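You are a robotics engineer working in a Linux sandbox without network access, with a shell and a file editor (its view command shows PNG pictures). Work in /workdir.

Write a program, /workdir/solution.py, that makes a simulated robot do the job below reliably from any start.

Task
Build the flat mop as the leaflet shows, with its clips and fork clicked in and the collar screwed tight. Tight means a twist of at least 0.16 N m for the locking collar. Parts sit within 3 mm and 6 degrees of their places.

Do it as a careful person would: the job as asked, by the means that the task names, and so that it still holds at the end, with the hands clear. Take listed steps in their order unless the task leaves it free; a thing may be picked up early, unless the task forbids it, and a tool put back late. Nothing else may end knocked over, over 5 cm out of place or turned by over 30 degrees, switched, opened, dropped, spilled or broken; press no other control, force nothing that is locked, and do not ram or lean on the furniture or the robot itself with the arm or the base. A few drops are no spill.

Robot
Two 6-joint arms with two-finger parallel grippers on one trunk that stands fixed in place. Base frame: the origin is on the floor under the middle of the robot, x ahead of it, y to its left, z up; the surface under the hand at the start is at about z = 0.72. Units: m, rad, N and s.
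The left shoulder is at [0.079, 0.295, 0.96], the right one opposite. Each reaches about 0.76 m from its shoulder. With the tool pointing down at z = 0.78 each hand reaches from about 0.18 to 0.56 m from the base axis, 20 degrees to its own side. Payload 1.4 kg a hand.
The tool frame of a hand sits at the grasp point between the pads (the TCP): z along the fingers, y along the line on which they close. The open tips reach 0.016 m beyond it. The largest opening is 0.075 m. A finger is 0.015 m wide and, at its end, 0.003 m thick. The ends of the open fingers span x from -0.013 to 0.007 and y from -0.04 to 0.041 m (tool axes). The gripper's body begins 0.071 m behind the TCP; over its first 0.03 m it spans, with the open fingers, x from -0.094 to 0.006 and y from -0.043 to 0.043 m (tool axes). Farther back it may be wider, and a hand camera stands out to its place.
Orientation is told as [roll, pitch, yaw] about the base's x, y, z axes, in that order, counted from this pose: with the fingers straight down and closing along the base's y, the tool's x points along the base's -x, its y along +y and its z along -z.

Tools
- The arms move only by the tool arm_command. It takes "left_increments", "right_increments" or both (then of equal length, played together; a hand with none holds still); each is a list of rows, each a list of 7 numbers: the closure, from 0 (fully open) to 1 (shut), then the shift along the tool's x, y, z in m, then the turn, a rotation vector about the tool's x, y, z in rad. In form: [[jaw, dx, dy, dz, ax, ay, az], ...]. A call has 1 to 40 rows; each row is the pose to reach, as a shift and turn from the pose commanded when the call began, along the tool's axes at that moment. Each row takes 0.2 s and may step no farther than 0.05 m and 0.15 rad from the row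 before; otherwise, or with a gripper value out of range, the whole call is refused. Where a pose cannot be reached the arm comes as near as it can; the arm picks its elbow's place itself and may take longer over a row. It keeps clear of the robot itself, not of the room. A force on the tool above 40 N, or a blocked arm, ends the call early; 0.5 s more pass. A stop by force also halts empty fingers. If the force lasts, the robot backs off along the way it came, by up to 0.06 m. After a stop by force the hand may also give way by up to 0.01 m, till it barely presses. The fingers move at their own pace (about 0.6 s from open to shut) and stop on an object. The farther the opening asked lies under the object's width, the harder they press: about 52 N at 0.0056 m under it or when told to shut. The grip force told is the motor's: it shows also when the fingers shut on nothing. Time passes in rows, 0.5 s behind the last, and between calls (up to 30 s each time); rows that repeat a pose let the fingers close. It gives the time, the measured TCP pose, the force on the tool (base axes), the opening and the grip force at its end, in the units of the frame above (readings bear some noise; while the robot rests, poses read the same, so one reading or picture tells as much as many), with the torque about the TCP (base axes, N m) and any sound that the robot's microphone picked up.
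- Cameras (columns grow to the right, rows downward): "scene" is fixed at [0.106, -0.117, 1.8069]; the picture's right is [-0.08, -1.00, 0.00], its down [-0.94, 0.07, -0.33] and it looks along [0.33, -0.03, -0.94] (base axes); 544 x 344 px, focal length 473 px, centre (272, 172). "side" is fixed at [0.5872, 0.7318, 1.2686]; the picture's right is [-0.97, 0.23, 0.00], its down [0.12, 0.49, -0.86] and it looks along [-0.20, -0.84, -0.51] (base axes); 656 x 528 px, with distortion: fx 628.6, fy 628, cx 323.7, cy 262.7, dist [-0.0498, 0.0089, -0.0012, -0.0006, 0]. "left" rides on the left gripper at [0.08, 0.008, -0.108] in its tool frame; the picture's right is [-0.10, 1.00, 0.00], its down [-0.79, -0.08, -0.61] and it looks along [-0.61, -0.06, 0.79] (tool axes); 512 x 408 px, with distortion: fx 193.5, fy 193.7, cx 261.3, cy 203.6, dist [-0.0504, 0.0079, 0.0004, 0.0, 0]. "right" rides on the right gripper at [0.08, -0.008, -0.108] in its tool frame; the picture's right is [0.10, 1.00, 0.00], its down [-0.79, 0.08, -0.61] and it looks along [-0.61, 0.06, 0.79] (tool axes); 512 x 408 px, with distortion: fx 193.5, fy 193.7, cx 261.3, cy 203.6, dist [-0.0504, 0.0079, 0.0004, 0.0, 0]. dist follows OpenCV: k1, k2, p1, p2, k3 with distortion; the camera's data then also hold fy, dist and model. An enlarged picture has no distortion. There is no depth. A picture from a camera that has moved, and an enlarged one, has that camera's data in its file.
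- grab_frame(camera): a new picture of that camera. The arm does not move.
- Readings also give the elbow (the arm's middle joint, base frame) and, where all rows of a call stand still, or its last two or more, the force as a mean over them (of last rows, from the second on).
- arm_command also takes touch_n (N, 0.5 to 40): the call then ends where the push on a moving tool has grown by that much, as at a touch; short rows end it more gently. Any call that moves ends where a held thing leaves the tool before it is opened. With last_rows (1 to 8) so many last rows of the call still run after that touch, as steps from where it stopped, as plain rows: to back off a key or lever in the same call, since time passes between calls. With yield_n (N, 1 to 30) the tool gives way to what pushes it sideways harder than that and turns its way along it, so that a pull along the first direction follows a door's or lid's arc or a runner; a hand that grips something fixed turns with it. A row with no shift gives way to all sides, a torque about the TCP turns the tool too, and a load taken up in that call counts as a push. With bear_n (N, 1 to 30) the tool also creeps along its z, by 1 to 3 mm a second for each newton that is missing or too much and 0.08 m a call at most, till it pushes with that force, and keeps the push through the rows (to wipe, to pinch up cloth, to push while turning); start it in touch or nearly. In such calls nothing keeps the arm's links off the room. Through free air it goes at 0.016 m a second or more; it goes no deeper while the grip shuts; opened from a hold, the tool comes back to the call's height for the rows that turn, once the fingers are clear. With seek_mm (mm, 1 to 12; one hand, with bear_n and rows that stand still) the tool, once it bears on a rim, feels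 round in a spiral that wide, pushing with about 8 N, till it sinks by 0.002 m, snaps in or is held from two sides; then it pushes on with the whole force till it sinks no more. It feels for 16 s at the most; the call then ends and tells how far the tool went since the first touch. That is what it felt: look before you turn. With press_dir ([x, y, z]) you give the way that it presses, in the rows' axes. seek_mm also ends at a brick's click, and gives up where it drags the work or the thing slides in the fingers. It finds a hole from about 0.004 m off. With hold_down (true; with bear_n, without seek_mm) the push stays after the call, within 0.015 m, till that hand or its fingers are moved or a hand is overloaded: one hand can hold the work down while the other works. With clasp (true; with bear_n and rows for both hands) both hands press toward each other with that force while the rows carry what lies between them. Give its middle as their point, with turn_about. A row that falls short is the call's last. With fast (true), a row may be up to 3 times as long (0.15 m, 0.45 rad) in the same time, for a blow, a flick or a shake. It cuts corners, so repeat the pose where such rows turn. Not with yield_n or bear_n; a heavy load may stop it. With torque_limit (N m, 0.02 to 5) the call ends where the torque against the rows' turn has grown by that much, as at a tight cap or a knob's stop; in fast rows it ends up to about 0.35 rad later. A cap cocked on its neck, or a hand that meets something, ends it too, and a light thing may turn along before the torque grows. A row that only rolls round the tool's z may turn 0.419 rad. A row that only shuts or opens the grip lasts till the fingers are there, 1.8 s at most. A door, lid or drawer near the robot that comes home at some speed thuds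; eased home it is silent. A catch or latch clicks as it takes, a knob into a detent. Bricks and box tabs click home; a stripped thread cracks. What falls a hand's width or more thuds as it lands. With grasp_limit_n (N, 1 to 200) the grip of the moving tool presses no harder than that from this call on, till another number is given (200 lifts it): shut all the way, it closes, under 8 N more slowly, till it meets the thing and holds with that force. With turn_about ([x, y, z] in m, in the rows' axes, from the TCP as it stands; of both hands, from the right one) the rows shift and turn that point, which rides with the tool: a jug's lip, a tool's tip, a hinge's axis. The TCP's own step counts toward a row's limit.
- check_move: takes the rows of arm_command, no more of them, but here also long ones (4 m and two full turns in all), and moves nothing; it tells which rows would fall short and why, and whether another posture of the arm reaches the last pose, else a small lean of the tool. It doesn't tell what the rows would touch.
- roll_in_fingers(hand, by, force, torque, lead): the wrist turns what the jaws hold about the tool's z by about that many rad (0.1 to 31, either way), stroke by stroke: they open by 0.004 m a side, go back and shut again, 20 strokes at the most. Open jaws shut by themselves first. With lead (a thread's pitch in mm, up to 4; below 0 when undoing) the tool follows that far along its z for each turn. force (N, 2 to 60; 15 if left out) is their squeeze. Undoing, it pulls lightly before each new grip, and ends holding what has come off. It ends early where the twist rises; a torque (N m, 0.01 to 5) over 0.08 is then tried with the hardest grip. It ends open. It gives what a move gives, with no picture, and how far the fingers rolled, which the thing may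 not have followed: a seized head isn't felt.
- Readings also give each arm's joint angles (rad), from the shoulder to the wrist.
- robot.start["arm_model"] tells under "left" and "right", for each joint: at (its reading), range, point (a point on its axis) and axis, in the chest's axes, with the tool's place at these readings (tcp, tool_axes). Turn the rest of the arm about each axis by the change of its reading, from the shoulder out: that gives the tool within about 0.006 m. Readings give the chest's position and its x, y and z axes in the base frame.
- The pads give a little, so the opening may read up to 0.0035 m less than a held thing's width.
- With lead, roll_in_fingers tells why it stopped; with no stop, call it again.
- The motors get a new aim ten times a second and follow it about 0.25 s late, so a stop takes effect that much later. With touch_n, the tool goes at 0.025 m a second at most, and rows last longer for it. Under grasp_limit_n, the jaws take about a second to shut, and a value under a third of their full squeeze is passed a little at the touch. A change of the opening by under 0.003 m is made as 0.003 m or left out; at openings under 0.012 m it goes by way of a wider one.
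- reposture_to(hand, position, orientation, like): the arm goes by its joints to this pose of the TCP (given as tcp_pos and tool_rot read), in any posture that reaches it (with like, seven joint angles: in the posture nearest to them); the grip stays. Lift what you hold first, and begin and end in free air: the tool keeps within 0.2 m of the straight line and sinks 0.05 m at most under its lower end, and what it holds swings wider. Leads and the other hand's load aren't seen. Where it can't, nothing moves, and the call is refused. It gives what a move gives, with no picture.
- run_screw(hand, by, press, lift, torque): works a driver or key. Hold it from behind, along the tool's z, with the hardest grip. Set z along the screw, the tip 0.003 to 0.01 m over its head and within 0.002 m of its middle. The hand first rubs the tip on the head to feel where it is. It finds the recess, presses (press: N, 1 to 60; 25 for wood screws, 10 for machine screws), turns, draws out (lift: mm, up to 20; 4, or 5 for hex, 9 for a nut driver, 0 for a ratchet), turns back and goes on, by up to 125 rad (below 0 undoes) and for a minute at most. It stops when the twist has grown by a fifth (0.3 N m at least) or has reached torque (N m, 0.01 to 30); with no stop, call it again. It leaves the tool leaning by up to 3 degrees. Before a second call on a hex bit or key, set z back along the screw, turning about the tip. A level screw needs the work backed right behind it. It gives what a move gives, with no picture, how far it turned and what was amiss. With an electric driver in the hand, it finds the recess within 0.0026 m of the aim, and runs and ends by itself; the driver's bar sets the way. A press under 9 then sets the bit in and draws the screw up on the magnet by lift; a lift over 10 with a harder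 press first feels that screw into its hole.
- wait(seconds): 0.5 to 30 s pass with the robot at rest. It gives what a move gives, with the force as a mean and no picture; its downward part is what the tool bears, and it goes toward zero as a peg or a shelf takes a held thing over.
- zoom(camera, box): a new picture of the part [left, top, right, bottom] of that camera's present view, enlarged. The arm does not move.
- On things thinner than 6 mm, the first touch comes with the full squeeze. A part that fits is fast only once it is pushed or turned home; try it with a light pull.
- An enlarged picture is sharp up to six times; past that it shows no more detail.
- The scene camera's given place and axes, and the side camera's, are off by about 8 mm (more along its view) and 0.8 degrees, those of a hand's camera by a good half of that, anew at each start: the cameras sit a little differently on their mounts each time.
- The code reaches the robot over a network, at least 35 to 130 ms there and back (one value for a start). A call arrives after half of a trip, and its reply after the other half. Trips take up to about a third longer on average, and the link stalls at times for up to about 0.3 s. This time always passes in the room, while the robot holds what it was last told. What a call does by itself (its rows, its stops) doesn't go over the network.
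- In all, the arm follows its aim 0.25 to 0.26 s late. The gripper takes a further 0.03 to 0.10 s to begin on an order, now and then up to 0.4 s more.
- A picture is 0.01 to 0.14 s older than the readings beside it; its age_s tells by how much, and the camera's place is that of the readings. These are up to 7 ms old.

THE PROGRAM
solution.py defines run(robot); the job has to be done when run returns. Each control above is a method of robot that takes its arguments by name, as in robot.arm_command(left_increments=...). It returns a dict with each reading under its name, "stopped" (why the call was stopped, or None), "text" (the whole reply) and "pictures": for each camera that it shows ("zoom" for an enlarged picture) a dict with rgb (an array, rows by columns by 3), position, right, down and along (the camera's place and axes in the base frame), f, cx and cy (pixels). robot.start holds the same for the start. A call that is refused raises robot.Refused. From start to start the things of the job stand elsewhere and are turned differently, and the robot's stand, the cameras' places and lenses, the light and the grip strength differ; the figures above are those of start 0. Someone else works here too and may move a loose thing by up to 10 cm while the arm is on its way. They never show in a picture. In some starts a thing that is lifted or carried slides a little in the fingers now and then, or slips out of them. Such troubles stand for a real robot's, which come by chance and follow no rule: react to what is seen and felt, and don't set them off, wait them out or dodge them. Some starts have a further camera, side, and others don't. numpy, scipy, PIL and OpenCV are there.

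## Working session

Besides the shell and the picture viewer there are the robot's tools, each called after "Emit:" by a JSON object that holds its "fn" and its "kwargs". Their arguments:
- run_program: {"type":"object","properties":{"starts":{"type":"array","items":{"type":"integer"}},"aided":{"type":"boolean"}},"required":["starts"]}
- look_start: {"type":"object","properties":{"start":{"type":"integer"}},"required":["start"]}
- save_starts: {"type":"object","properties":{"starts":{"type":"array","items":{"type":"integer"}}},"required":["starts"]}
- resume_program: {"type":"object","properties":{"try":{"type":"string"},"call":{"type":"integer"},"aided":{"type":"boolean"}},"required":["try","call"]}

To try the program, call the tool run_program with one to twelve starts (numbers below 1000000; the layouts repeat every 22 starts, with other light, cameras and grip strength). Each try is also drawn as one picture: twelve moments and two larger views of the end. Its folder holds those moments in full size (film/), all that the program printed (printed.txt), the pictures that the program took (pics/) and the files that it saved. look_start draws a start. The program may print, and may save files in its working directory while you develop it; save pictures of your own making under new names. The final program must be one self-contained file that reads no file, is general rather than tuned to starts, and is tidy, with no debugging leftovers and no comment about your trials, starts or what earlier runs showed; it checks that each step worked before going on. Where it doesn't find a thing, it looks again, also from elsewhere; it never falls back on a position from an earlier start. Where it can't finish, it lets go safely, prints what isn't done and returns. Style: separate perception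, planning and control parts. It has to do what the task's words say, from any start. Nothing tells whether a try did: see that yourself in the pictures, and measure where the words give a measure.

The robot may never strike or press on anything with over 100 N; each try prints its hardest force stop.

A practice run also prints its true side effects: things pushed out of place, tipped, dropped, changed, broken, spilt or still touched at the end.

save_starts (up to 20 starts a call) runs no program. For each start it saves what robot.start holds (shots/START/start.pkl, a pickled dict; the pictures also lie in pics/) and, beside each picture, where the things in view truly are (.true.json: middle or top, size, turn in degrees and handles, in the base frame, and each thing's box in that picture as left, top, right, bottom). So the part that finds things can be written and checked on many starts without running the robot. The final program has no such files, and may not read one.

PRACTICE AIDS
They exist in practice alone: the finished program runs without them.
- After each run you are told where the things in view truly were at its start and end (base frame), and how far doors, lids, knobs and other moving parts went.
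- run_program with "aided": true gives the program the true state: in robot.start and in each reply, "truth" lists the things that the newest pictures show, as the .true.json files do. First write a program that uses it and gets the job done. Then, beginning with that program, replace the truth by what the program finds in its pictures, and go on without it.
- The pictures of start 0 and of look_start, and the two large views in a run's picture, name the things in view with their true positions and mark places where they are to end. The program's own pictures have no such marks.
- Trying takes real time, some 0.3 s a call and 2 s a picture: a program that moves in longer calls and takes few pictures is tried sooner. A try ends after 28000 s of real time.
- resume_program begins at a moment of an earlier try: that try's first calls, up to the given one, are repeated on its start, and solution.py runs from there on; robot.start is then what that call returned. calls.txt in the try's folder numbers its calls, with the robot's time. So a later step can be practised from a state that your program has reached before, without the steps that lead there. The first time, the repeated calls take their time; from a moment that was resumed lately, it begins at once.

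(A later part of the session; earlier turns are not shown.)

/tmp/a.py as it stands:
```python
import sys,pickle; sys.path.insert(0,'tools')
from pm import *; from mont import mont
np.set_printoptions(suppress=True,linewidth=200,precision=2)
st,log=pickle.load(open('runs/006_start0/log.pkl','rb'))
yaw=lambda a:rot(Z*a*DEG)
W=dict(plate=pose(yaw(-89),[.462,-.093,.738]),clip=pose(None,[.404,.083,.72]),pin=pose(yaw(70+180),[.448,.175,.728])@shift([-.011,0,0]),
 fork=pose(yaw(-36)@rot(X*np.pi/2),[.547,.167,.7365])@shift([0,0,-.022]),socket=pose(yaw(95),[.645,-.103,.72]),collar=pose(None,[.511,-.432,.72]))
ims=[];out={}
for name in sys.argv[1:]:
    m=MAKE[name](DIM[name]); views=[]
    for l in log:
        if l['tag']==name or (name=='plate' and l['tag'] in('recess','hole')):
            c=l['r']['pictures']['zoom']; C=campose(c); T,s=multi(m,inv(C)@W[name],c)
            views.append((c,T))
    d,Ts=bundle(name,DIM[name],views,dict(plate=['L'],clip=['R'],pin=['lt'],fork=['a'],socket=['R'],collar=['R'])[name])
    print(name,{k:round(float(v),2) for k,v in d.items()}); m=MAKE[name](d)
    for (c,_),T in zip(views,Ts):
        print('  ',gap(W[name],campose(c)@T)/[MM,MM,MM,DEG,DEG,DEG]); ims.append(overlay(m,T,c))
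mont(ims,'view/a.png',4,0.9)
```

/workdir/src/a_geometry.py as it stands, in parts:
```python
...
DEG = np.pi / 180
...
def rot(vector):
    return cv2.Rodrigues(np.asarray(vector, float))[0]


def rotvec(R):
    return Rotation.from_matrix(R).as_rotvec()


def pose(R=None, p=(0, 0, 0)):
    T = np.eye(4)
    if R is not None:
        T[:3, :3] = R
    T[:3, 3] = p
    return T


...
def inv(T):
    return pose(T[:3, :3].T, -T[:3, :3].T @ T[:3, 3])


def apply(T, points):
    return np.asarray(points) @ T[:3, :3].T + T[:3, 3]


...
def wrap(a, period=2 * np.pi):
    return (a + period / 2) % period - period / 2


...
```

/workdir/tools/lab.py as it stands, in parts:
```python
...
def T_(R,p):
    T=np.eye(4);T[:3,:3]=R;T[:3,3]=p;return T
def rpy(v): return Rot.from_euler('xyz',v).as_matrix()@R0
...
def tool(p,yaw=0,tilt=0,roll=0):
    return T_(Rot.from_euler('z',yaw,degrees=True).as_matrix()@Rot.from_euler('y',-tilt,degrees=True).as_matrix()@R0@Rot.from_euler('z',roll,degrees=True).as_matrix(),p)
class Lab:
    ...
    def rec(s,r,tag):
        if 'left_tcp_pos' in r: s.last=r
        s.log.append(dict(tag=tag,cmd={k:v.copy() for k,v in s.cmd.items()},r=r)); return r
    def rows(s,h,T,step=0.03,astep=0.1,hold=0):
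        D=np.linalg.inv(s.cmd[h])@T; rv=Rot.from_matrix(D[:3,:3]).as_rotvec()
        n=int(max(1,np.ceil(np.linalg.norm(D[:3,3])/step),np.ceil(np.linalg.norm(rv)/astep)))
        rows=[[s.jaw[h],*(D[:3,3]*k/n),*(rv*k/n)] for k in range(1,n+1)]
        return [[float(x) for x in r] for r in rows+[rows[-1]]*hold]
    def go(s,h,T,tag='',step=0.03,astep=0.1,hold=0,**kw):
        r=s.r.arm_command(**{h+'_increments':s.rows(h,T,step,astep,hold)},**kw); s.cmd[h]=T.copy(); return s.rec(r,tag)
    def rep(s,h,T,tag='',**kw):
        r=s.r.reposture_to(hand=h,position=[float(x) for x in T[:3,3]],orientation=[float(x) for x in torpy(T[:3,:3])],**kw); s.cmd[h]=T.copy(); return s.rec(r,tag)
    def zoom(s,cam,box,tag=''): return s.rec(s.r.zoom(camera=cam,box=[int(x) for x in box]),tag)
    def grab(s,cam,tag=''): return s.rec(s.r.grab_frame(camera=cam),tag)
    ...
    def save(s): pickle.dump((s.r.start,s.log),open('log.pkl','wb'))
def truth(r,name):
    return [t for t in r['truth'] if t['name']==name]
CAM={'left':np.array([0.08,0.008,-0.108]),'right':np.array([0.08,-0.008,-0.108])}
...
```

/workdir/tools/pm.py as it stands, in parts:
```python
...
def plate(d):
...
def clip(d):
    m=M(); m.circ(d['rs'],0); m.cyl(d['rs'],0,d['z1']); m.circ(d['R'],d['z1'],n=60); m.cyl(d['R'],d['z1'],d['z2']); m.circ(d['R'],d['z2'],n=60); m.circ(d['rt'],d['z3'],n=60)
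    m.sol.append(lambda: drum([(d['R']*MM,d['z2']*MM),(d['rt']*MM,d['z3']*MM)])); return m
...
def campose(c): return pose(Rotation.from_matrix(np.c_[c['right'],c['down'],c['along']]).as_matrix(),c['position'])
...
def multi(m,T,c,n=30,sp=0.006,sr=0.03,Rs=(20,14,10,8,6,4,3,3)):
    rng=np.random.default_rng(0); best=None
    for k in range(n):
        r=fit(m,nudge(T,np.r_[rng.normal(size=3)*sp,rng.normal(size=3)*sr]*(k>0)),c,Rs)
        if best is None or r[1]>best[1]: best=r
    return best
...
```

View /workdir/view/a.png

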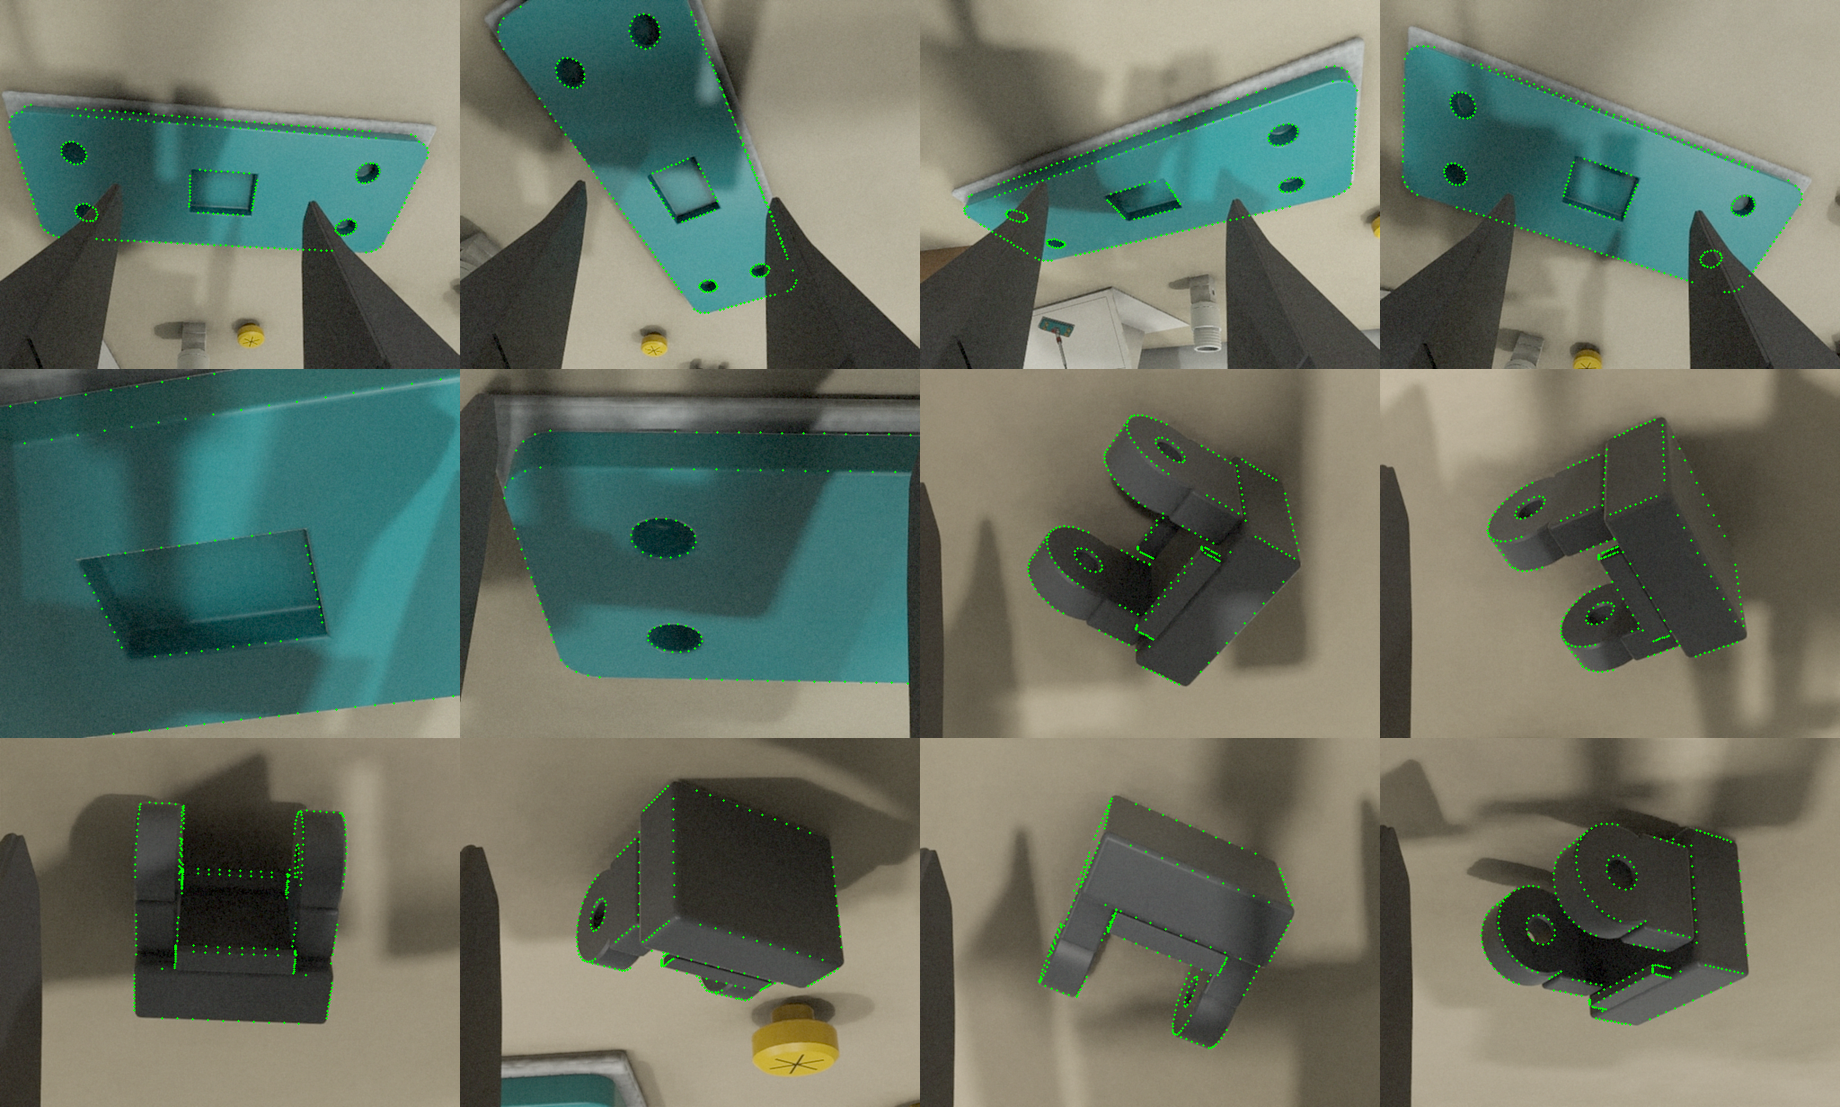

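```bash
cd /workdir; sed -i "s/plate=dict(L=260.*/plate=dict(L=259.3,W=94.6,rc=12,h=11.1,hr=7.6,hx=95,hy=23,ra=44.6,rb=34.4),/; s/ fork=dict(a=43.*/ fork=dict(a=43,b=32.4,h=14,xi=12.6,xo=21.5,ew=10.8,eh=26,er=11,az=33,hr=3.7,yi=14,yo=16.6,wx=12.7,wh=19.4),/" tools/pm.py; sed -i "s/plate=\['L'\]/plate=['hx']/; s/fork=\['a'\]/fork=['xo','eh']/" /tmp/a.py; python3 /tmp/a.py plate fork | grep "{"; python3 /tmp/a.py clip pin socket collar
```

```text
plate {'L': 259.11, 'W': 94.55, 'rc': 12.19, 'h': 10.95, 'hr': 7.61, 'hx': 95.0, 'hy': 23.01, 'ra': 44.75, 'rb': 34.33}
fork {'a': 42.72, 'b': 32.2, 'h': 14.64, 'xi': 12.59, 'xo': 21.5, 'ew': 10.76, 'eh': 26.0, 'er': 10.91, 'az': 32.74, 'hr': 3.74, 'yi': 14.49, 'yo': 16.67, 'wx': 12.64, 'wh': 19.42}
clip {'rs': 7.15, 'z1': 8.23, 'R': 14.0, 'z2': 15.9, 'rt': 12.01, 'z3': 17.96}
   [ -3.27  -0.43   3.77  -6.18 -14.26 -13.37]
   [-3.81 -0.07  1.14  0.75 -0.48  4.23]
pin {'w': 15.38, 'hh': 15.42, 'hl': 23.42, 'r': 2.4, 'l': 43.56, 'rt': 0.04, 'lt': 46.0}
   [-3.1   2.1  -1.53  0.47 -4.07 -1.02]
   [-3.85  3.15 -0.38  0.2  -0.59 -2.05]
   [-5.61 -5.02  0.54  1.88 -0.01 -1.62]
socket {'a': 23.12, 'b': 22.37, 'z1': 33.79, 'hr': 2.78, 'az': 17.78, 'R': 16.0, 'z2': 60.33, 'rt': 14.14, 'H': 78.66, 'ro': 14.2, 'ri': 11.04}
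   [-5.53 -7.64  0.83 -0.42  0.92 -2.5 ]
   [-5.5  -4.68 -3.82 -0.4   1.16 -2.16]
   [ -4.54 -10.52  -1.66  -4.98   7.    -0.74]
collar {'R': 19.5, 'Rb': 19.11, 'z1': 20.23, 'rt': 17.56, 'H': 26.52, 'ri': 11.4}
   [-12.1   -1.79   8.91  -0.85   1.06  -4.06]
   [-15.14   2.99  -0.29  -0.27   0.85  27.96]
```

View /workdir/view/a.png

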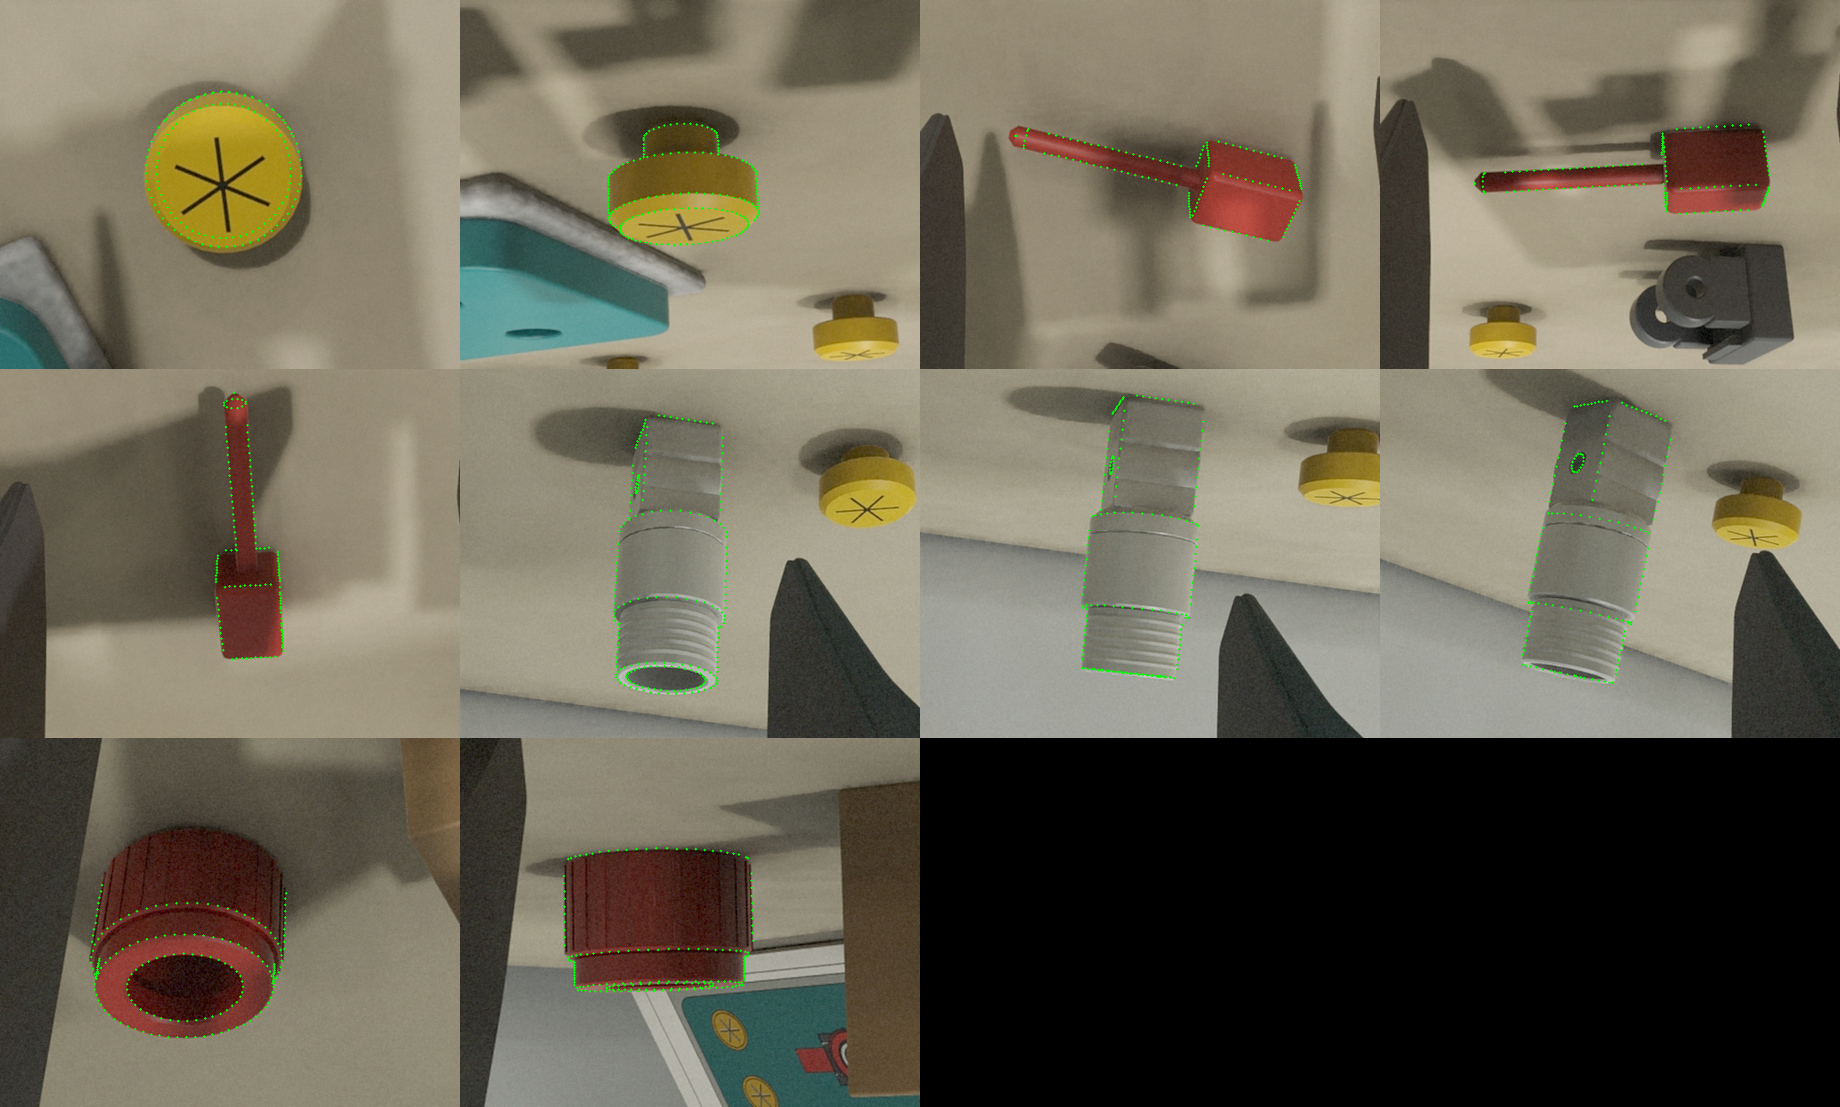

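```bash
cd /workdir; cat > src/c_kinematics.py <<'EOF'


# =============================================================================
# The arms' kinematics
# =============================================================================

HANDS = ("left", "right")
ARM_BASE = {"left": np.array([0.06, 0.3, 0.96]), "right": np.array([0.06, -0.3, 0.96])}
TOOL_DOWN = np.diag([-1.0, 1.0, -1.0])
SHOULDER_OUT, UPPER_ARM, FOREARM, FOREARM_BEND = 0.02, 0.264, 0.25224, 0.24017
WRIST_LINK = 0.074
WRIST_IN_TOOL = np.array([-0.044, 0.0, -0.1663])
JOINT_LOW = np.array([-2.58, -1.535, FOREARM_BEND, -1.535, -1.535, -2.059])
JOINT_HIGH = np.array([2.58, 2.059, 3.054, 1.535, 1.535, 2.059])


def tool_pose(p, yaw=0.0, tilt=0.0):
    """Fingers closing level; a positive tilt points them along the yaw with the camera below."""
    return pose(rot(Z * yaw) @ rot(-Y * tilt) @ TOOL_DOWN, p)


def forward(hand, q):
    """The tool's pose, and a point on each joint's axis with that axis."""
    R, p = rot(Z * q[0]), ARM_BASE[hand]
    points, axes = [p], [Z]
    links = (SHOULDER_OUT * X, UPPER_ARM * Z, FOREARM * rot(-Y * FOREARM_BEND)[:, 2], WRIST_LINK * Z, 0 * Z)
    for link, axis, value in zip(links, (Y, Y, Y, X, Z), q[1:]):
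        p = p + R @ link
        points.append(p)
        axes.append(R @ axis)
        R = R @ rot(axis * value)
    return pose(R, p - R @ WRIST_IN_TOOL), np.array(points), np.array(axes)


def inverse(hand, T):
    """Elbow-up joint angles for poses (..., 4, 4), their least room to a limit, and the spare reach."""
    R = T[..., :3, :3]
    wrist = T[..., :3, 3] + R @ WRIST_IN_TOOL - ARM_BASE[hand]
    q0 = np.arctan2(wrist[..., 1], wrist[..., 0])
    out = np.stack([np.cos(q0), np.sin(q0), 0 * q0], axis=-1)
    side = np.stack([-np.sin(q0), np.cos(q0), 0 * q0], axis=-1)
    lateral = np.einsum("...i,...ij->...j", side, R)
    pitch = wrap(np.arctan2((out * R[..., 2]).sum(-1), R[..., 2, 2]) - 2.4) + 2.4
    r = np.hypot(wrist[..., 0], wrist[..., 1]) - SHOULDER_OUT - WRIST_LINK * np.sin(pitch)
    h = wrist[..., 2] - WRIST_LINK * np.cos(pitch)
    span = np.hypot(r, h)
    bend = np.arccos(np.clip((span**2 - UPPER_ARM**2 - FOREARM**2) / (2 * UPPER_ARM * FOREARM), -1, 1))
    q1 = np.arctan2(r, h) - np.arctan2(FOREARM * np.sin(bend), UPPER_ARM + FOREARM * np.cos(bend))
    q2 = bend + FOREARM_BEND
    q = np.stack([q0, q1, q2, pitch - q1 - q2, -np.arcsin(np.clip(lateral[..., 2], -1, 1)),
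                  np.arctan2(lateral[..., 0], lateral[..., 1])], axis=-1)
    room = np.minimum(q - JOINT_LOW, JOINT_HIGH - q)
    return q, np.delete(room, 2, axis=-1).min(axis=-1), np.minimum(UPPER_ARM + FOREARM - span, span - 0.095)
EOF
cat > /tmp/a.py <<'EOF'
import sys,pickle; sys.path.insert(0,'tools')
exec(open('src/a_geometry.py').read()+open('src/c_kinematics.py').read())
from lab import rpy,T_
np.set_printoptions(suppress=True,linewidth=200,precision=3)
st,log=pickle.load(open('runs/006_start0/log.pkl','rb'))
for l in log[::8]:
    r=l['r']
    for h in HANDS:
        if h+'_tcp_pos' in r:
            T=T_(rpy(r[h+'_tool_rot']),r[h+'_tcp_pos']); q,room,sp=inverse(h,T); print(h,q,np.array(r[h+'_joint angles'])[[0,1,3,4,5,6]],np.abs(forward(h,q)[0]-T).max().round(6))
for l in log:
    r=l['r']
    if 'left_tcp_pos' in r: last=r
    if l['tag'] in('plate','socket'):
        c=r['pictures']['zoom']; T=T_(rpy(last['right_tool_rot']),last['right_tcp_pos']); C=inv(T)@pose(np.c_[c['right'],c['down'],c['along']],c['position']); print(C[:3,3]*1e3,rotvec(C[:3,:3])/DEG)
EOF
python3 /tmp/a.py
cat > exp.py <<'EOF'
def run(robot):
    L=Lab(robot); s=robot.start; rng=np.random.default_rng(1)
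    L.go('left',tool([0.2,0.45,1.05],yaw=30)); L.go('right',tool([0.2,-0.45,1.05],yaw=-30))
    r=L.grab('scene'); p=np.array(truth(r,'mop plate')[0]['centre']); tube=np.array(truth(r,'handle tube')[0]['centre'])
    for h in HANDS:
        n=0; home=L.cmd[h].copy(); a=-CAM[h]/np.linalg.norm(CAM[h])
        L.jaw[h]=1
        for _ in range(20000):
            if n>=16: break
            yaw,tilt,d=rng.uniform(-150,150),rng.uniform(-35,35),rng.uniform(0.09,0.2)
            T=tool([0,0,0],yaw,tilt); T[:3,3]=p-T[:3,:3]@(a*d+np.array([0.07,0,0]))
            q,room,sp=inverse(h,T)
            if room<0.15 or sp<0.015 or T[2,3]<0.84: continue
            q0=inverse(h,L.cmd[h])[0]; ok=True
            for t in np.linspace(0,1,12):
                F=forward(h,q0+(q-q0)*t)[0]; P=apply(F,[[0,0,0],[.09,0,-.12],[-.09,0,-.06],[-.04,0,-.17]])
                if P[:,2].min()<0.83 or ((np.linalg.norm(P[:,:2]-tube[:2],axis=1)<0.09)&(P[:,2]<1.0)).any(): ok=False
            if not ok: continue
            def jgo(q):
                q0=inverse(h,L.cmd[h])[0]; C=L.cmd[h]; m=int(min(38,np.abs(q-q0).sum()/0.09+1)); rows=[]
                for k in range(1,m+1):
                    D=inv(C)@forward(h,q0+(q-q0)*k/m)[0]; rows.append([1.0,*map(float,D[:3,3]),*map(float,rotvec(D[:3,:3]))])
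                r=robot.arm_command(**{h+'_increments':rows}); L.cmd[h]=forward(h,q)[0]; L.rec(r,'mv')
                if r['stopped']: print(r['stopped'])
            if np.abs(q-q0).sum()>3: continue
            jgo(q); L.zoom(h,[60,0,452,270],h); n+=1
            if n%4==0:
                for sg in(1,-1):
                    jgo(q+sg*0.04); jgo(q); L.zoom(h,[60,0,452,270],h)
        L.rep(h,home)
    L.save()
EOF
cat src/a_geometry.py src/c_kinematics.py tools/lab.py exp.py > solution.py
```

```text
left [-0.262  1.11   0.869  1.157 -0.004 -0.26 ] [0.262 1.11  0.869 1.157 1.574 0.26 ] 0.0
right [-0.478  0.086  1.689  1.361  0.016 -0.475] [-0.478  0.086  1.689  1.36   1.587 -0.475] 0.0
left [-0.381  1.233  0.664  1.292 -0.251  1.362] [ 0.38   1.234  0.663  1.293  1.82  -1.361] 0.0
right [-0.479  0.086  1.689  1.36   0.016 -0.476] [-0.478  0.086  1.689  1.36   1.587 -0.475] 0.0
left [-0.293  0.72   1.683  0.731 -0.004 -1.503] [0.293 0.721 1.682 0.733 1.574 1.503] 0.0
right [-0.478  0.086  1.689  1.36   0.016 -0.475] [-0.478  0.086  1.689  1.36   1.587 -0.475] 0.0
left [0.172 0.061 1.685 1.393 0.002 0.172] [-0.173  0.061  1.686  1.393  1.567 -0.173] 0.0
right [ 0.458  0.767  1.344  1.029 -0.002  0.462] [0.457 0.768 1.344 1.03  1.569 0.461] 0.0
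left [0.172 0.06  1.686 1.392 0.003 0.172] [-0.173  0.061  1.684  1.393  1.567 -0.173] 0.0
right [0.528 0.766 1.622 0.607 0.112 0.782] [0.529 0.766 1.621 0.607 1.684 0.782] 0.0
[  78.971   -7.102 -107.014] [-30.728 -27.642  80.946]
[  78.848   -7.286 -107.315] [-30.663 -27.772  80.838]
[  79.702   -7.338 -107.701] [-30.647 -27.636  81.143]
[  78.808   -7.873 -107.738] [-30.668 -27.645  80.998]
[  79.599   -7.534 -107.372] [-30.65  -27.672  81.107]
[  79.863   -7.828 -107.181] [-30.705 -27.671  81.145]
[  79.914   -7.547 -107.089] [-30.722 -27.784  81.063]
```

Emit:
{"fn": "run_program", "kwargs": {"starts": [1,7,12], "aided": true}}

```text
start 1: the program crashed; ended at 102 s after 60 calls; force stops 0; side effects: none; picture: runs/007_start1/film.png
truly, at the start (base frame, m): mop plate middle [0.397, 0.024, 0.729], turned 4.0 degrees; handle socket middle [0.461, -0.096, 0.759], turned -173.0 degrees; pivot pin middle [0.461, -0.404, 0.728], turned -160.0 degrees; handle tube middle [0.426, -0.32, 0.834], turned -110.0 degrees; cloth clip middle [0.517, -0.094, 0.73], turned -105.0 degrees; cloth clip middle [0.4, 0.238, 0.73], turned 35.0 degrees; cloth clip middle [0.58, -0.03, 0.73], turned 121.0 degrees; cloth clip middle [0.587, -0.136, 0.73], turned 141.0 degrees; swivel fork middle [0.578, 0.166, 0.736], turned 140.0 degrees; locking collar middle [0.562, -0.285, 0.733], turned -62.0 degrees; handle stand middle [0.426, -0.32, 0.745], turned -110.0 degrees
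truly, at the end (base frame, m): mop plate middle [0.397, 0.024, 0.729], turned 4.0 degrees; handle socket middle [0.461, -0.096, 0.759], turned -173.0 degrees; pivot pin middle [0.461, -0.404, 0.728], turned -160.0 degrees; handle tube middle [0.426, -0.32, 0.834], turned -110.0 degrees; cloth clip middle [0.517, -0.094, 0.73], turned -105.0 degrees; cloth clip middle [0.4, 0.238, 0.73], turned 35.0 degrees; cloth clip middle [0.58, -0.03, 0.73], turned 121.0 degrees; cloth clip middle [0.587, -0.136, 0.73], turned 141.0 degrees; swivel fork middle [0.578, 0.166, 0.736], turned 140.0 degrees; locking collar middle [0.562, -0.285, 0.733], turned -62.0 degrees; handle stand middle [0.426, -0.32, 0.745], turned -110.0 degrees
truly, parts that move: brown card box right lid wing turns from 90 (shut) to 0 (open) degrees: 0 at the start, 0 to 0 on the way, 0 at the end; brown card box right back ear turns from 90 (shut) to 0 (open) degrees: 0 at the start, 0 to 0 on the way, 0 at the end; brown card box lid flap turns from 90 (shut) to 0 (open) degrees: 0 at the start, 0 to 0 on the way, 0 at the end; brown card box lid turns from 90 (shut) to 0 (open) degrees: 0 at the start, 0 to 0 on the way, 0 at the end
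Traceback (most recent call last):
  File "solution.py", line 262, in run
    L.rep(h,home)
    ~~~~~^^^^^^^^
  File "solution.py", line 213, in rep
    r=s.r.reposture_to(hand=h,position=[float(x) for x in T[:3,3]],orientation=[float(x) for x in torpy(T[:3,:3])],**kw); s.cmd[h]=T.copy(); return s.rec(r,tag)
Refused: it found no way there; nothing moved

start 7: the program crashed; ended at 100 s after 60 calls; force stops 0; side effects: none; picture: runs/007_start7/film.png
truly, at the start (base frame, m): mop plate middle [0.409, -0.045, 0.729], turned 0.0 degrees; handle socket middle [0.421, -0.249, 0.759], turned -46.0 degrees; pivot pin middle [0.436, -0.326, 0.728], turned 151.0 degrees; handle tube middle [0.575, -0.222, 0.834], turned -80.0 degrees; cloth clip middle [0.392, 0.312, 0.73], turned 156.0 degrees; cloth clip middle [0.629, 0.001, 0.73], turned 110.0 degrees; cloth clip middle [0.495, 0.203, 0.73], turned -143.0 degrees; cloth clip middle [0.546, 0.108, 0.73], turned 71.0 degrees; swivel fork middle [0.356, 0.185, 0.736], turned 109.0 degrees; locking collar middle [0.477, -0.187, 0.733], turned 83.0 degrees; handle stand middle [0.575, -0.222, 0.745], turned -80.0 degrees
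truly, at the end (base frame, m): mop plate middle [0.409, -0.045, 0.729], turned 0.0 degrees; handle socket middle [0.421, -0.249, 0.759], turned -46.0 degrees; pivot pin middle [0.436, -0.326, 0.728], turned 151.0 degrees; handle tube middle [0.575, -0.222, 0.834], turned -80.0 degrees; cloth clip middle [0.392, 0.312, 0.73], turned 156.0 degrees; cloth clip middle [0.629, 0.001, 0.73], turned 110.0 degrees; cloth clip middle [0.495, 0.203, 0.73], turned -143.0 degrees; cloth clip middle [0.546, 0.108, 0.73], turned 71.0 degrees; swivel fork middle [0.356, 0.185, 0.736], turned 109.0 degrees; locking collar middle [0.477, -0.187, 0.733], turned 83.0 degrees; handle stand middle [0.575, -0.222, 0.745], turned -80.0 degrees
truly, parts that move: brown card box right lid wing turns from 90 (shut) to 0 (open) degrees: 0 at the start, 0 to 0 on the way, 0 at the end
Traceback (most recent call last):
  File "solution.py", line 262, in run
    L.rep(h,home)
    ~~~~~^^^^^^^^
  File "solution.py", line 213, in rep
    r=s.r.reposture_to(hand=h,position=[float(x) for x in T[:3,3]],orientation=[float(x) for x in torpy(T[:3,:3])],**kw); s.cmd[h]=T.copy(); return s.rec(r,tag)
Refused: it found no way there; nothing moved

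start 12: the program crashed; ended at 97 s after 60 calls; force stops 0; side effects: none; picture: runs/007_start12/film.png
truly, at the start (base frame, m): mop plate middle [0.373, 0.055, 0.729], turned 75.0 degrees; handle socket middle [0.576, -0.121, 0.759], turned -88.0 degrees; pivot pin middle [0.543, -0.319, 0.728], turned -37.0 degrees; handle tube middle [0.602, -0.198, 0.834], turned -77.0 degrees; cloth clip middle [0.539, 0.019, 0.73], turned 41.0 degrees; cloth clip middle [0.524, 0.306, 0.73], turned 4.0 degrees; cloth clip middle [0.733, 0.169, 0.73], turned -70.0 degrees; cloth clip middle [0.47, 0.306, 0.73], turned 158.0 degrees; swivel fork middle [0.313, 0.282, 0.736], turned -175.0 degrees; locking collar middle [0.37, -0.148, 0.733], turned 111.0 degrees; handle stand middle [0.602, -0.198, 0.745], turned -77.0 degrees
truly, at the end (base frame, m): mop plate middle [0.373, 0.055, 0.729], turned 75.0 degrees; handle socket middle [0.576, -0.121, 0.759], turned -88.0 degrees; pivot pin middle [0.543, -0.319, 0.728], turned -37.0 degrees; handle tube middle [0.602, -0.198, 0.834], turned -77.0 degrees; cloth clip middle [0.539, 0.019, 0.73], turned 41.0 degrees; cloth clip middle [0.524, 0.306, 0.73], turned 4.0 degrees; cloth clip middle [0.733, 0.169, 0.73], turned -70.0 degrees; cloth clip middle [0.47, 0.306, 0.73], turned 158.0 degrees; swivel fork middle [0.313, 0.282, 0.736], turned -175.0 degrees; locking collar middle [0.37, -0.148, 0.733], turned 111.0 degrees; handle stand middle [0.602, -0.198, 0.745], turned -77.0 degrees
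truly, parts that move: brown card box right lid wing turns from 90 (shut) to 0 (open) degrees: 0 at the start, 0 to 0 on the way, 0 at the end
Traceback (most recent call last):
  File "solution.py", line 262, in run
    L.rep(h,home)
    ~~~~~^^^^^^^^
  File "solution.py", line 213, in rep
    r=s.r.reposture_to(hand=h,position=[float(x) for x in T[:3,3]],orientation=[float(x) for x in torpy(T[:3,:3])],**kw); s.cmd[h]=T.copy(); return s.rec(r,tag)
Refused: it found no way there; nothing moved
```

```bash
cd /workdir; python3 - <<'EOF'
s=open('exp.py').read()
s=s.replace("        L.rep(h,home)\n","""        for k in range(6):
            r=L.rec(robot.wait(seconds=0.5+k),'wait'); print(r['time'],r[h+'_tcp_pos'],r[h+'_tool_rot'],file=open('creep.txt','a'))
        qh=inverse(h,home)[0]; qm=(qh+inverse(h,L.cmd[h])[0])/2; qm[1]-=0.3
        jgo(qm); jgo(qh)
        r=L.last; print('moved',r['time'],r[h+'_tcp_pos'],r[h+'_tool_rot'],file=open('creep.txt','a'))
        for k in range(6):
            r=L.rec(robot.wait(seconds=0.5+k),'wait'); print(r['time'],r[h+'_tcp_pos'],r[h+'_tool_rot'],file=open('creep.txt','a'))
""").replace("def run(robot):\n    L=Lab(robot);","def run(robot):\n    L=Lab(robot)\n    try: main(robot,L)\n    finally: L.save()\ndef main(robot,L):\n   ")
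open('exp.py','w').write(s)
EOF
cat src/a_geometry.py src/c_kinematics.py tools/lab.py exp.py > solution.py
```

```text
(no output)
```

Emit:
{"fn": "run_program", "kwargs": {"starts": [1,7,12], "aided": true}}

```text
start 1: the program ran to its end; ended at 198 s after 87 calls; force stops 0; side effects: none; picture: runs/008_start1/film.png
truly, at the start (base frame, m): mop plate middle [0.397, 0.024, 0.729], turned 4.0 degrees; handle socket middle [0.461, -0.096, 0.759], turned -173.0 degrees; pivot pin middle [0.461, -0.404, 0.728], turned -160.0 degrees; handle tube middle [0.426, -0.32, 0.834], turned -110.0 degrees; cloth clip middle [0.517, -0.094, 0.73], turned -105.0 degrees; cloth clip middle [0.4, 0.238, 0.73], turned 35.0 degrees; cloth clip middle [0.58, -0.03, 0.73], turned 121.0 degrees; cloth clip middle [0.587, -0.136, 0.73], turned 141.0 degrees; swivel fork middle [0.578, 0.166, 0.736], turned 140.0 degrees; locking collar middle [0.562, -0.285, 0.733], turned -62.0 degrees; handle stand middle [0.426, -0.32, 0.745], turned -110.0 degrees
truly, at the end (base frame, m): mop plate middle [0.397, 0.024, 0.729], turned 4.0 degrees; handle socket middle [0.461, -0.096, 0.759], turned -173.0 degrees; pivot pin middle [0.461, -0.404, 0.728], turned -160.0 degrees; handle tube middle [0.426, -0.32, 0.834], turned -110.0 degrees; cloth clip middle [0.517, -0.094, 0.73], turned -105.0 degrees; cloth clip middle [0.4, 0.238, 0.73], turned 35.0 degrees; cloth clip middle [0.58, -0.03, 0.73], turned 121.0 degrees; cloth clip middle [0.587, -0.136, 0.73], turned 141.0 degrees; swivel fork middle [0.578, 0.166, 0.736], turned 140.0 degrees; locking collar middle [0.562, -0.285, 0.733], turned -62.0 degrees; handle stand middle [0.426, -0.32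, 0.745], turned -110.0 degrees; brown card box lid flap middle [0.533, 0.325, 0.721], turned to 0.0 degrees (shut 90.0, open 0.0)
truly, parts that move: brown card box right lid wing turns from 90 (shut) to 0 (open) degrees: 0 at the start, 0 to 0 on the way, 0 at the end; brown card box right back ear turns from 90 (shut) to 0 (open) degrees: 0 at the start, 0 to 0 on the way, 0 at the end; brown card box lid flap turns from 90 (shut) to 0 (open) degrees: 0 at the start, 0 to 0 on the way, 0 at the end; brown card box lid turns from 90 (shut) to 0 (open) degrees: 0 at the start, 0 to 0 on the way, 0 at the end

start 7: the program ran to its end; ended at 298 s after 143 calls; force stops 0; side effects: none; picture: runs/008_start7/film.png
truly, at the start (base frame, m): mop plate middle [0.409, -0.045, 0.729], turned 0.0 degrees; handle socket middle [0.421, -0.249, 0.759], turned -46.0 degrees; pivot pin middle [0.436, -0.326, 0.728], turned 151.0 degrees; handle tube middle [0.575, -0.222, 0.834], turned -80.0 degrees; cloth clip middle [0.392, 0.312, 0.73], turned 156.0 degrees; cloth clip middle [0.629, 0.001, 0.73], turned 110.0 degrees; cloth clip middle [0.495, 0.203, 0.73], turned -143.0 degrees; cloth clip middle [0.546, 0.108, 0.73], turned 71.0 degrees; swivel fork middle [0.356, 0.185, 0.736], turned 109.0 degrees; locking collar middle [0.477, -0.187, 0.733], turned 83.0 degrees; handle stand middle [0.575, -0.222, 0.745], turned -80.0 degrees
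truly, at the end (base frame, m): mop plate middle [0.409, -0.045, 0.729], turned 0.0 degrees; handle socket middle [0.421, -0.249, 0.759], turned -46.0 degrees; pivot pin middle [0.436, -0.326, 0.728], turned 151.0 degrees; handle tube middle [0.575, -0.222, 0.834], turned -80.0 degrees; cloth clip middle [0.392, 0.312, 0.73], turned 156.0 degrees; cloth clip middle [0.629, 0.001, 0.73], turned 110.0 degrees; cloth clip middle [0.495, 0.203, 0.73], turned -143.0 degrees; cloth clip middle [0.546, 0.108, 0.73], turned 71.0 degrees; swivel fork middle [0.356, 0.185, 0.736], turned 109.0 degrees; locking collar middle [0.477, -0.187, 0.733], turned 83.0 degrees
truly, parts that move: brown card box right lid wing turns from 90 (shut) to 0 (open) degrees: 0 at the start, 0 to 0 on the way, 0 at the end; brown card box lid flap turns from 90 (shut) to 0 (open) degrees: 0 at the start, 0 to 0 on the way, 0 at the end

start 12: the program ran to its end; ended at 308 s after 143 calls; force stops 0; side effects: none; picture: runs/008_start12/film.png
truly, at the start (base frame, m): mop plate middle [0.373, 0.055, 0.729], turned 75.0 degrees; handle socket middle [0.576, -0.121, 0.759], turned -88.0 degrees; pivot pin middle [0.543, -0.319, 0.728], turned -37.0 degrees; handle tube middle [0.602, -0.198, 0.834], turned -77.0 degrees; cloth clip middle [0.539, 0.019, 0.73], turned 41.0 degrees; cloth clip middle [0.524, 0.306, 0.73], turned 4.0 degrees; cloth clip middle [0.733, 0.169, 0.73], turned -70.0 degrees; cloth clip middle [0.47, 0.306, 0.73], turned 158.0 degrees; swivel fork middle [0.313, 0.282, 0.736], turned -175.0 degrees; locking collar middle [0.37, -0.148, 0.733], turned 111.0 degrees; handle stand middle [0.602, -0.198, 0.745], turned -77.0 degrees
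truly, at the end (base frame, m): mop plate middle [0.373, 0.055, 0.729], turned 75.0 degrees; handle socket middle [0.576, -0.121, 0.759], turned -88.0 degrees; pivot pin middle [0.543, -0.319, 0.728], turned -37.0 degrees; handle tube middle [0.602, -0.198, 0.834], turned -77.0 degrees; cloth clip middle [0.539, 0.019, 0.73], turned 41.0 degrees; cloth clip middle [0.524, 0.306, 0.73], turned 4.0 degrees; cloth clip middle [0.733, 0.169, 0.73], turned -70.0 degrees; cloth clip middle [0.47, 0.306, 0.73], turned 158.0 degrees; swivel fork middle [0.313, 0.282, 0.736], turned -175.0 degrees; locking collar middle [0.37, -0.148, 0.733], turned 111.0 degrees; brown card box lid flap middle [0.583, 0.425, 0.721], turned to 0.0 degrees (shut 90.0, open 0.0); brown card box right lid wing middle [0.482, 0.521, 0.721], turned to 0.0 degrees (shut 90.0, open 0.0); brown card box lid middle [0.583, 0.524, 0.721], turned to 0.0 degrees (shut 90.0, open 0.0)
truly, parts that move: brown card box right lid wing turns from 90 (shut) to 0 (open) degrees: 0 at the start, 0 to 0 on the way, 0 at the end; brown card box lid flap turns from 90 (shut) to 0 (open) degrees: 0 at the start, 0 to 0 on the way, 0 at the end; brown card box lid turns from 90 (shut) to 0 (open) degrees: 0 at the start, 0 to 0 on the way, 0 at the end
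```

```bash
cd /workdir; head -13 runs/008_start1/creep.txt; cat > /tmp/a.py <<'EOF'
import sys,pickle; sys.path.insert(0,'tools')
from pm import *; from mont import mont
exec(open('src/c_kinematics.py').read())
np.set_printoptions(suppress=True,linewidth=200,precision=2)
m=plate(dict(L=259.1,W=94.55,rc=12.2,h=11,hr=7.6,hx=95,hy=23,ra=44.7,rb=34.35))
out={}
for run in sys.argv[1:]:
    st,log=pickle.load(open(f'runs/{run}/log.pkl','rb'))
    t=[t for l in log for t in l['r'].get('truth',[]) if t['name']=='mop plate'][0]
    W=pose(rot(Z*t['yaw']*DEG),[*t['centre'][:2],.738]); o=[]
    for l in log:
        if l['tag'] in HANDS:
            c=l['r']['pictures']['zoom']; C=campose(c); T,s=multi(m,inv(C)@W,c,12,0.008,0.02,(16,10,8,6,4,3,3))
            o.append((l['tag'],C,T,s,l['cmd'][l['tag']]))
    out[run]=(st,W,o)
pickle.dump(out,open('/tmp/calib.pkl','wb'))
EOF
python3 /tmp/a.py 008_start1 008_start7 008_start12
```

```text
102.7 [0.3663, -0.095, 0.8633] [0.098, 0.092, -2.086]
104.8 [0.3663, -0.095, 0.8632] [0.098, 0.092, -2.086]
107.8 [0.3664, -0.0949, 0.8632] [0.098, 0.095, -2.086]
111.8 [0.3664, -0.0948, 0.8631] [0.098, 0.095, -2.086]
116.9 [0.3664, -0.0948, 0.863] [0.096, 0.095, -2.086]
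122.9 [0.3664, -0.0947, 0.8634] [0.096, 0.095, -2.086]
moved 125.8 [0.4386, -0.0389, 0.9253] [0.187, -0.012, -1.794]
126.8 [0.4381, -0.039, 0.9252] [0.185, -0.012, -1.791]
129.1 [0.4381, -0.0389, 0.9252] [0.185, -0.012, -1.791]
132.1 [0.4381, -0.0389, 0.9252] [0.185, -0.012, -1.791]
136.1 [0.4381, -0.0389, 0.9252] [0.185, -0.012, -1.791]
141.2 [0.4381, -0.0388, 0.9252] [0.185, -0.012, -1.791]
147.2 [0.4381, -0.0388, 0.9253] [0.185, -0.012, -1.791]
```

```bash
cd /workdir; cat > /tmp/b.py <<'EOF'
import sys,pickle; sys.path.insert(0,'tools')
exec(open('src/a_geometry.py').read()+open('src/c_kinematics.py').read())
from lab import rpy,T_
np.set_printoptions(suppress=True,linewidth=200,precision=3)
st,log=pickle.load(open('runs/008_start1/log.pkl','rb'))
for l in log[40:]:
    r=l['r']
    if l['tag']=='mv':
        h='left';T=T_(rpy(r[h+'_tool_rot']),r[h+'_tcp_pos']); print(inverse(h,T)[0],inverse(h,l['cmd'][h])[0],r['stopped'],[x for x in r['text'].split('\n') if 'reach' in x or 'short' in x])
EOF
python3 /tmp/b.py | cut -c1-420
```

```text
[-0.967  0.913  1.118  1.05  -0.133 -1.05 ] [-0.714  0.608  1.543  0.901 -0.123 -0.936] None []
[-0.997  0.88   1.076  1.008 -0.181 -1.075] [-0.754  0.568  1.503  0.861 -0.163 -0.976] None []
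[-0.966  0.894  1.128  1.037 -0.136 -1.058] [-0.714  0.608  1.543  0.901 -0.123 -0.936] None []
[-0.88   0.973  0.896  1.212  0.099  1.127] [-0.615  0.682  1.338  1.085  0.111  1.258] None []
[-0.641  0.618  1.668  0.615  0.441  1.049] [-0.319  0.454  1.82   0.712  0.483  1.247] None []
[-1.074  1.028  0.78   1.311 -0.21   1.626] [-0.843  0.661  1.357  1.091 -0.209  1.728] None []
[-1.02   1.256  0.381  1.456 -0.13   1.075] [-0.736  0.89   1.015  1.302 -0.065  0.776] None ['left hand out of reach, approached as far as the arm can: row 15 (row 15: joint 4 at its end (1 is at the shoulder); short by 0.003 m and 0.07 rad)']
[-0.989  1.242  0.48   1.485 -0.123  1.095] [-0.696  0.93   1.055  1.342 -0.025  0.816] None ['left hand out of reach, approached as far as the arm can: row 3 (row 3: joint 4 at its end (1 is at the shoulder); short by 0.009 m and 0.052 rad)']
[-1.028  1.132  0.599  1.389 -0.127  1.067] [-0.736  0.89   1.015  1.302 -0.065  0.776] None []
[-1.066  1.025  0.698  1.276 -0.132  1.033] [-0.776  0.85   0.975  1.262 -0.105  0.736] None []
[-1.03   1.115  0.609  1.377 -0.128  1.063] [-0.736  0.89   1.015  1.302 -0.065  0.776] None []
[-0.858  1.085  0.403  1.467 -0.089  0.991] [ 0.016  0.116  1.309  1.45  -0.032  0.51 ] None ['left hand out of reach, approached as far as the arm can: row 7 (row 7: joint 4 at its end (1 is at the shoulder); short by 0.008 m and 0.017 rad)']
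[-0.833  1.072  0.434  1.476 -0.097  0.968] [ 0.768 -0.059  1.602  1.599  0.     0.244] None ['left hand out of reach, approached as far as the arm can: row 2 (row 2: joint 4 at its end (1 is at the shoulder); short by 0.013 m and 0.052 rad)']
[-0.832  1.074  0.419  1.478 -0.097  0.963] [ 0.768 -0.059  1.602  1.599  0.     0.244] None ['right hand out of reach, approached as far as the arm can: row 2 (row 2: joint 4 at its end (1 is at the shoulder); short by 0.017 m and 0.07 rad)']
[-0.832  1.076  0.414  1.481 -0.097  0.963] [ 0.768 -0.059  1.602  1.599  0.     0.244] None []
```

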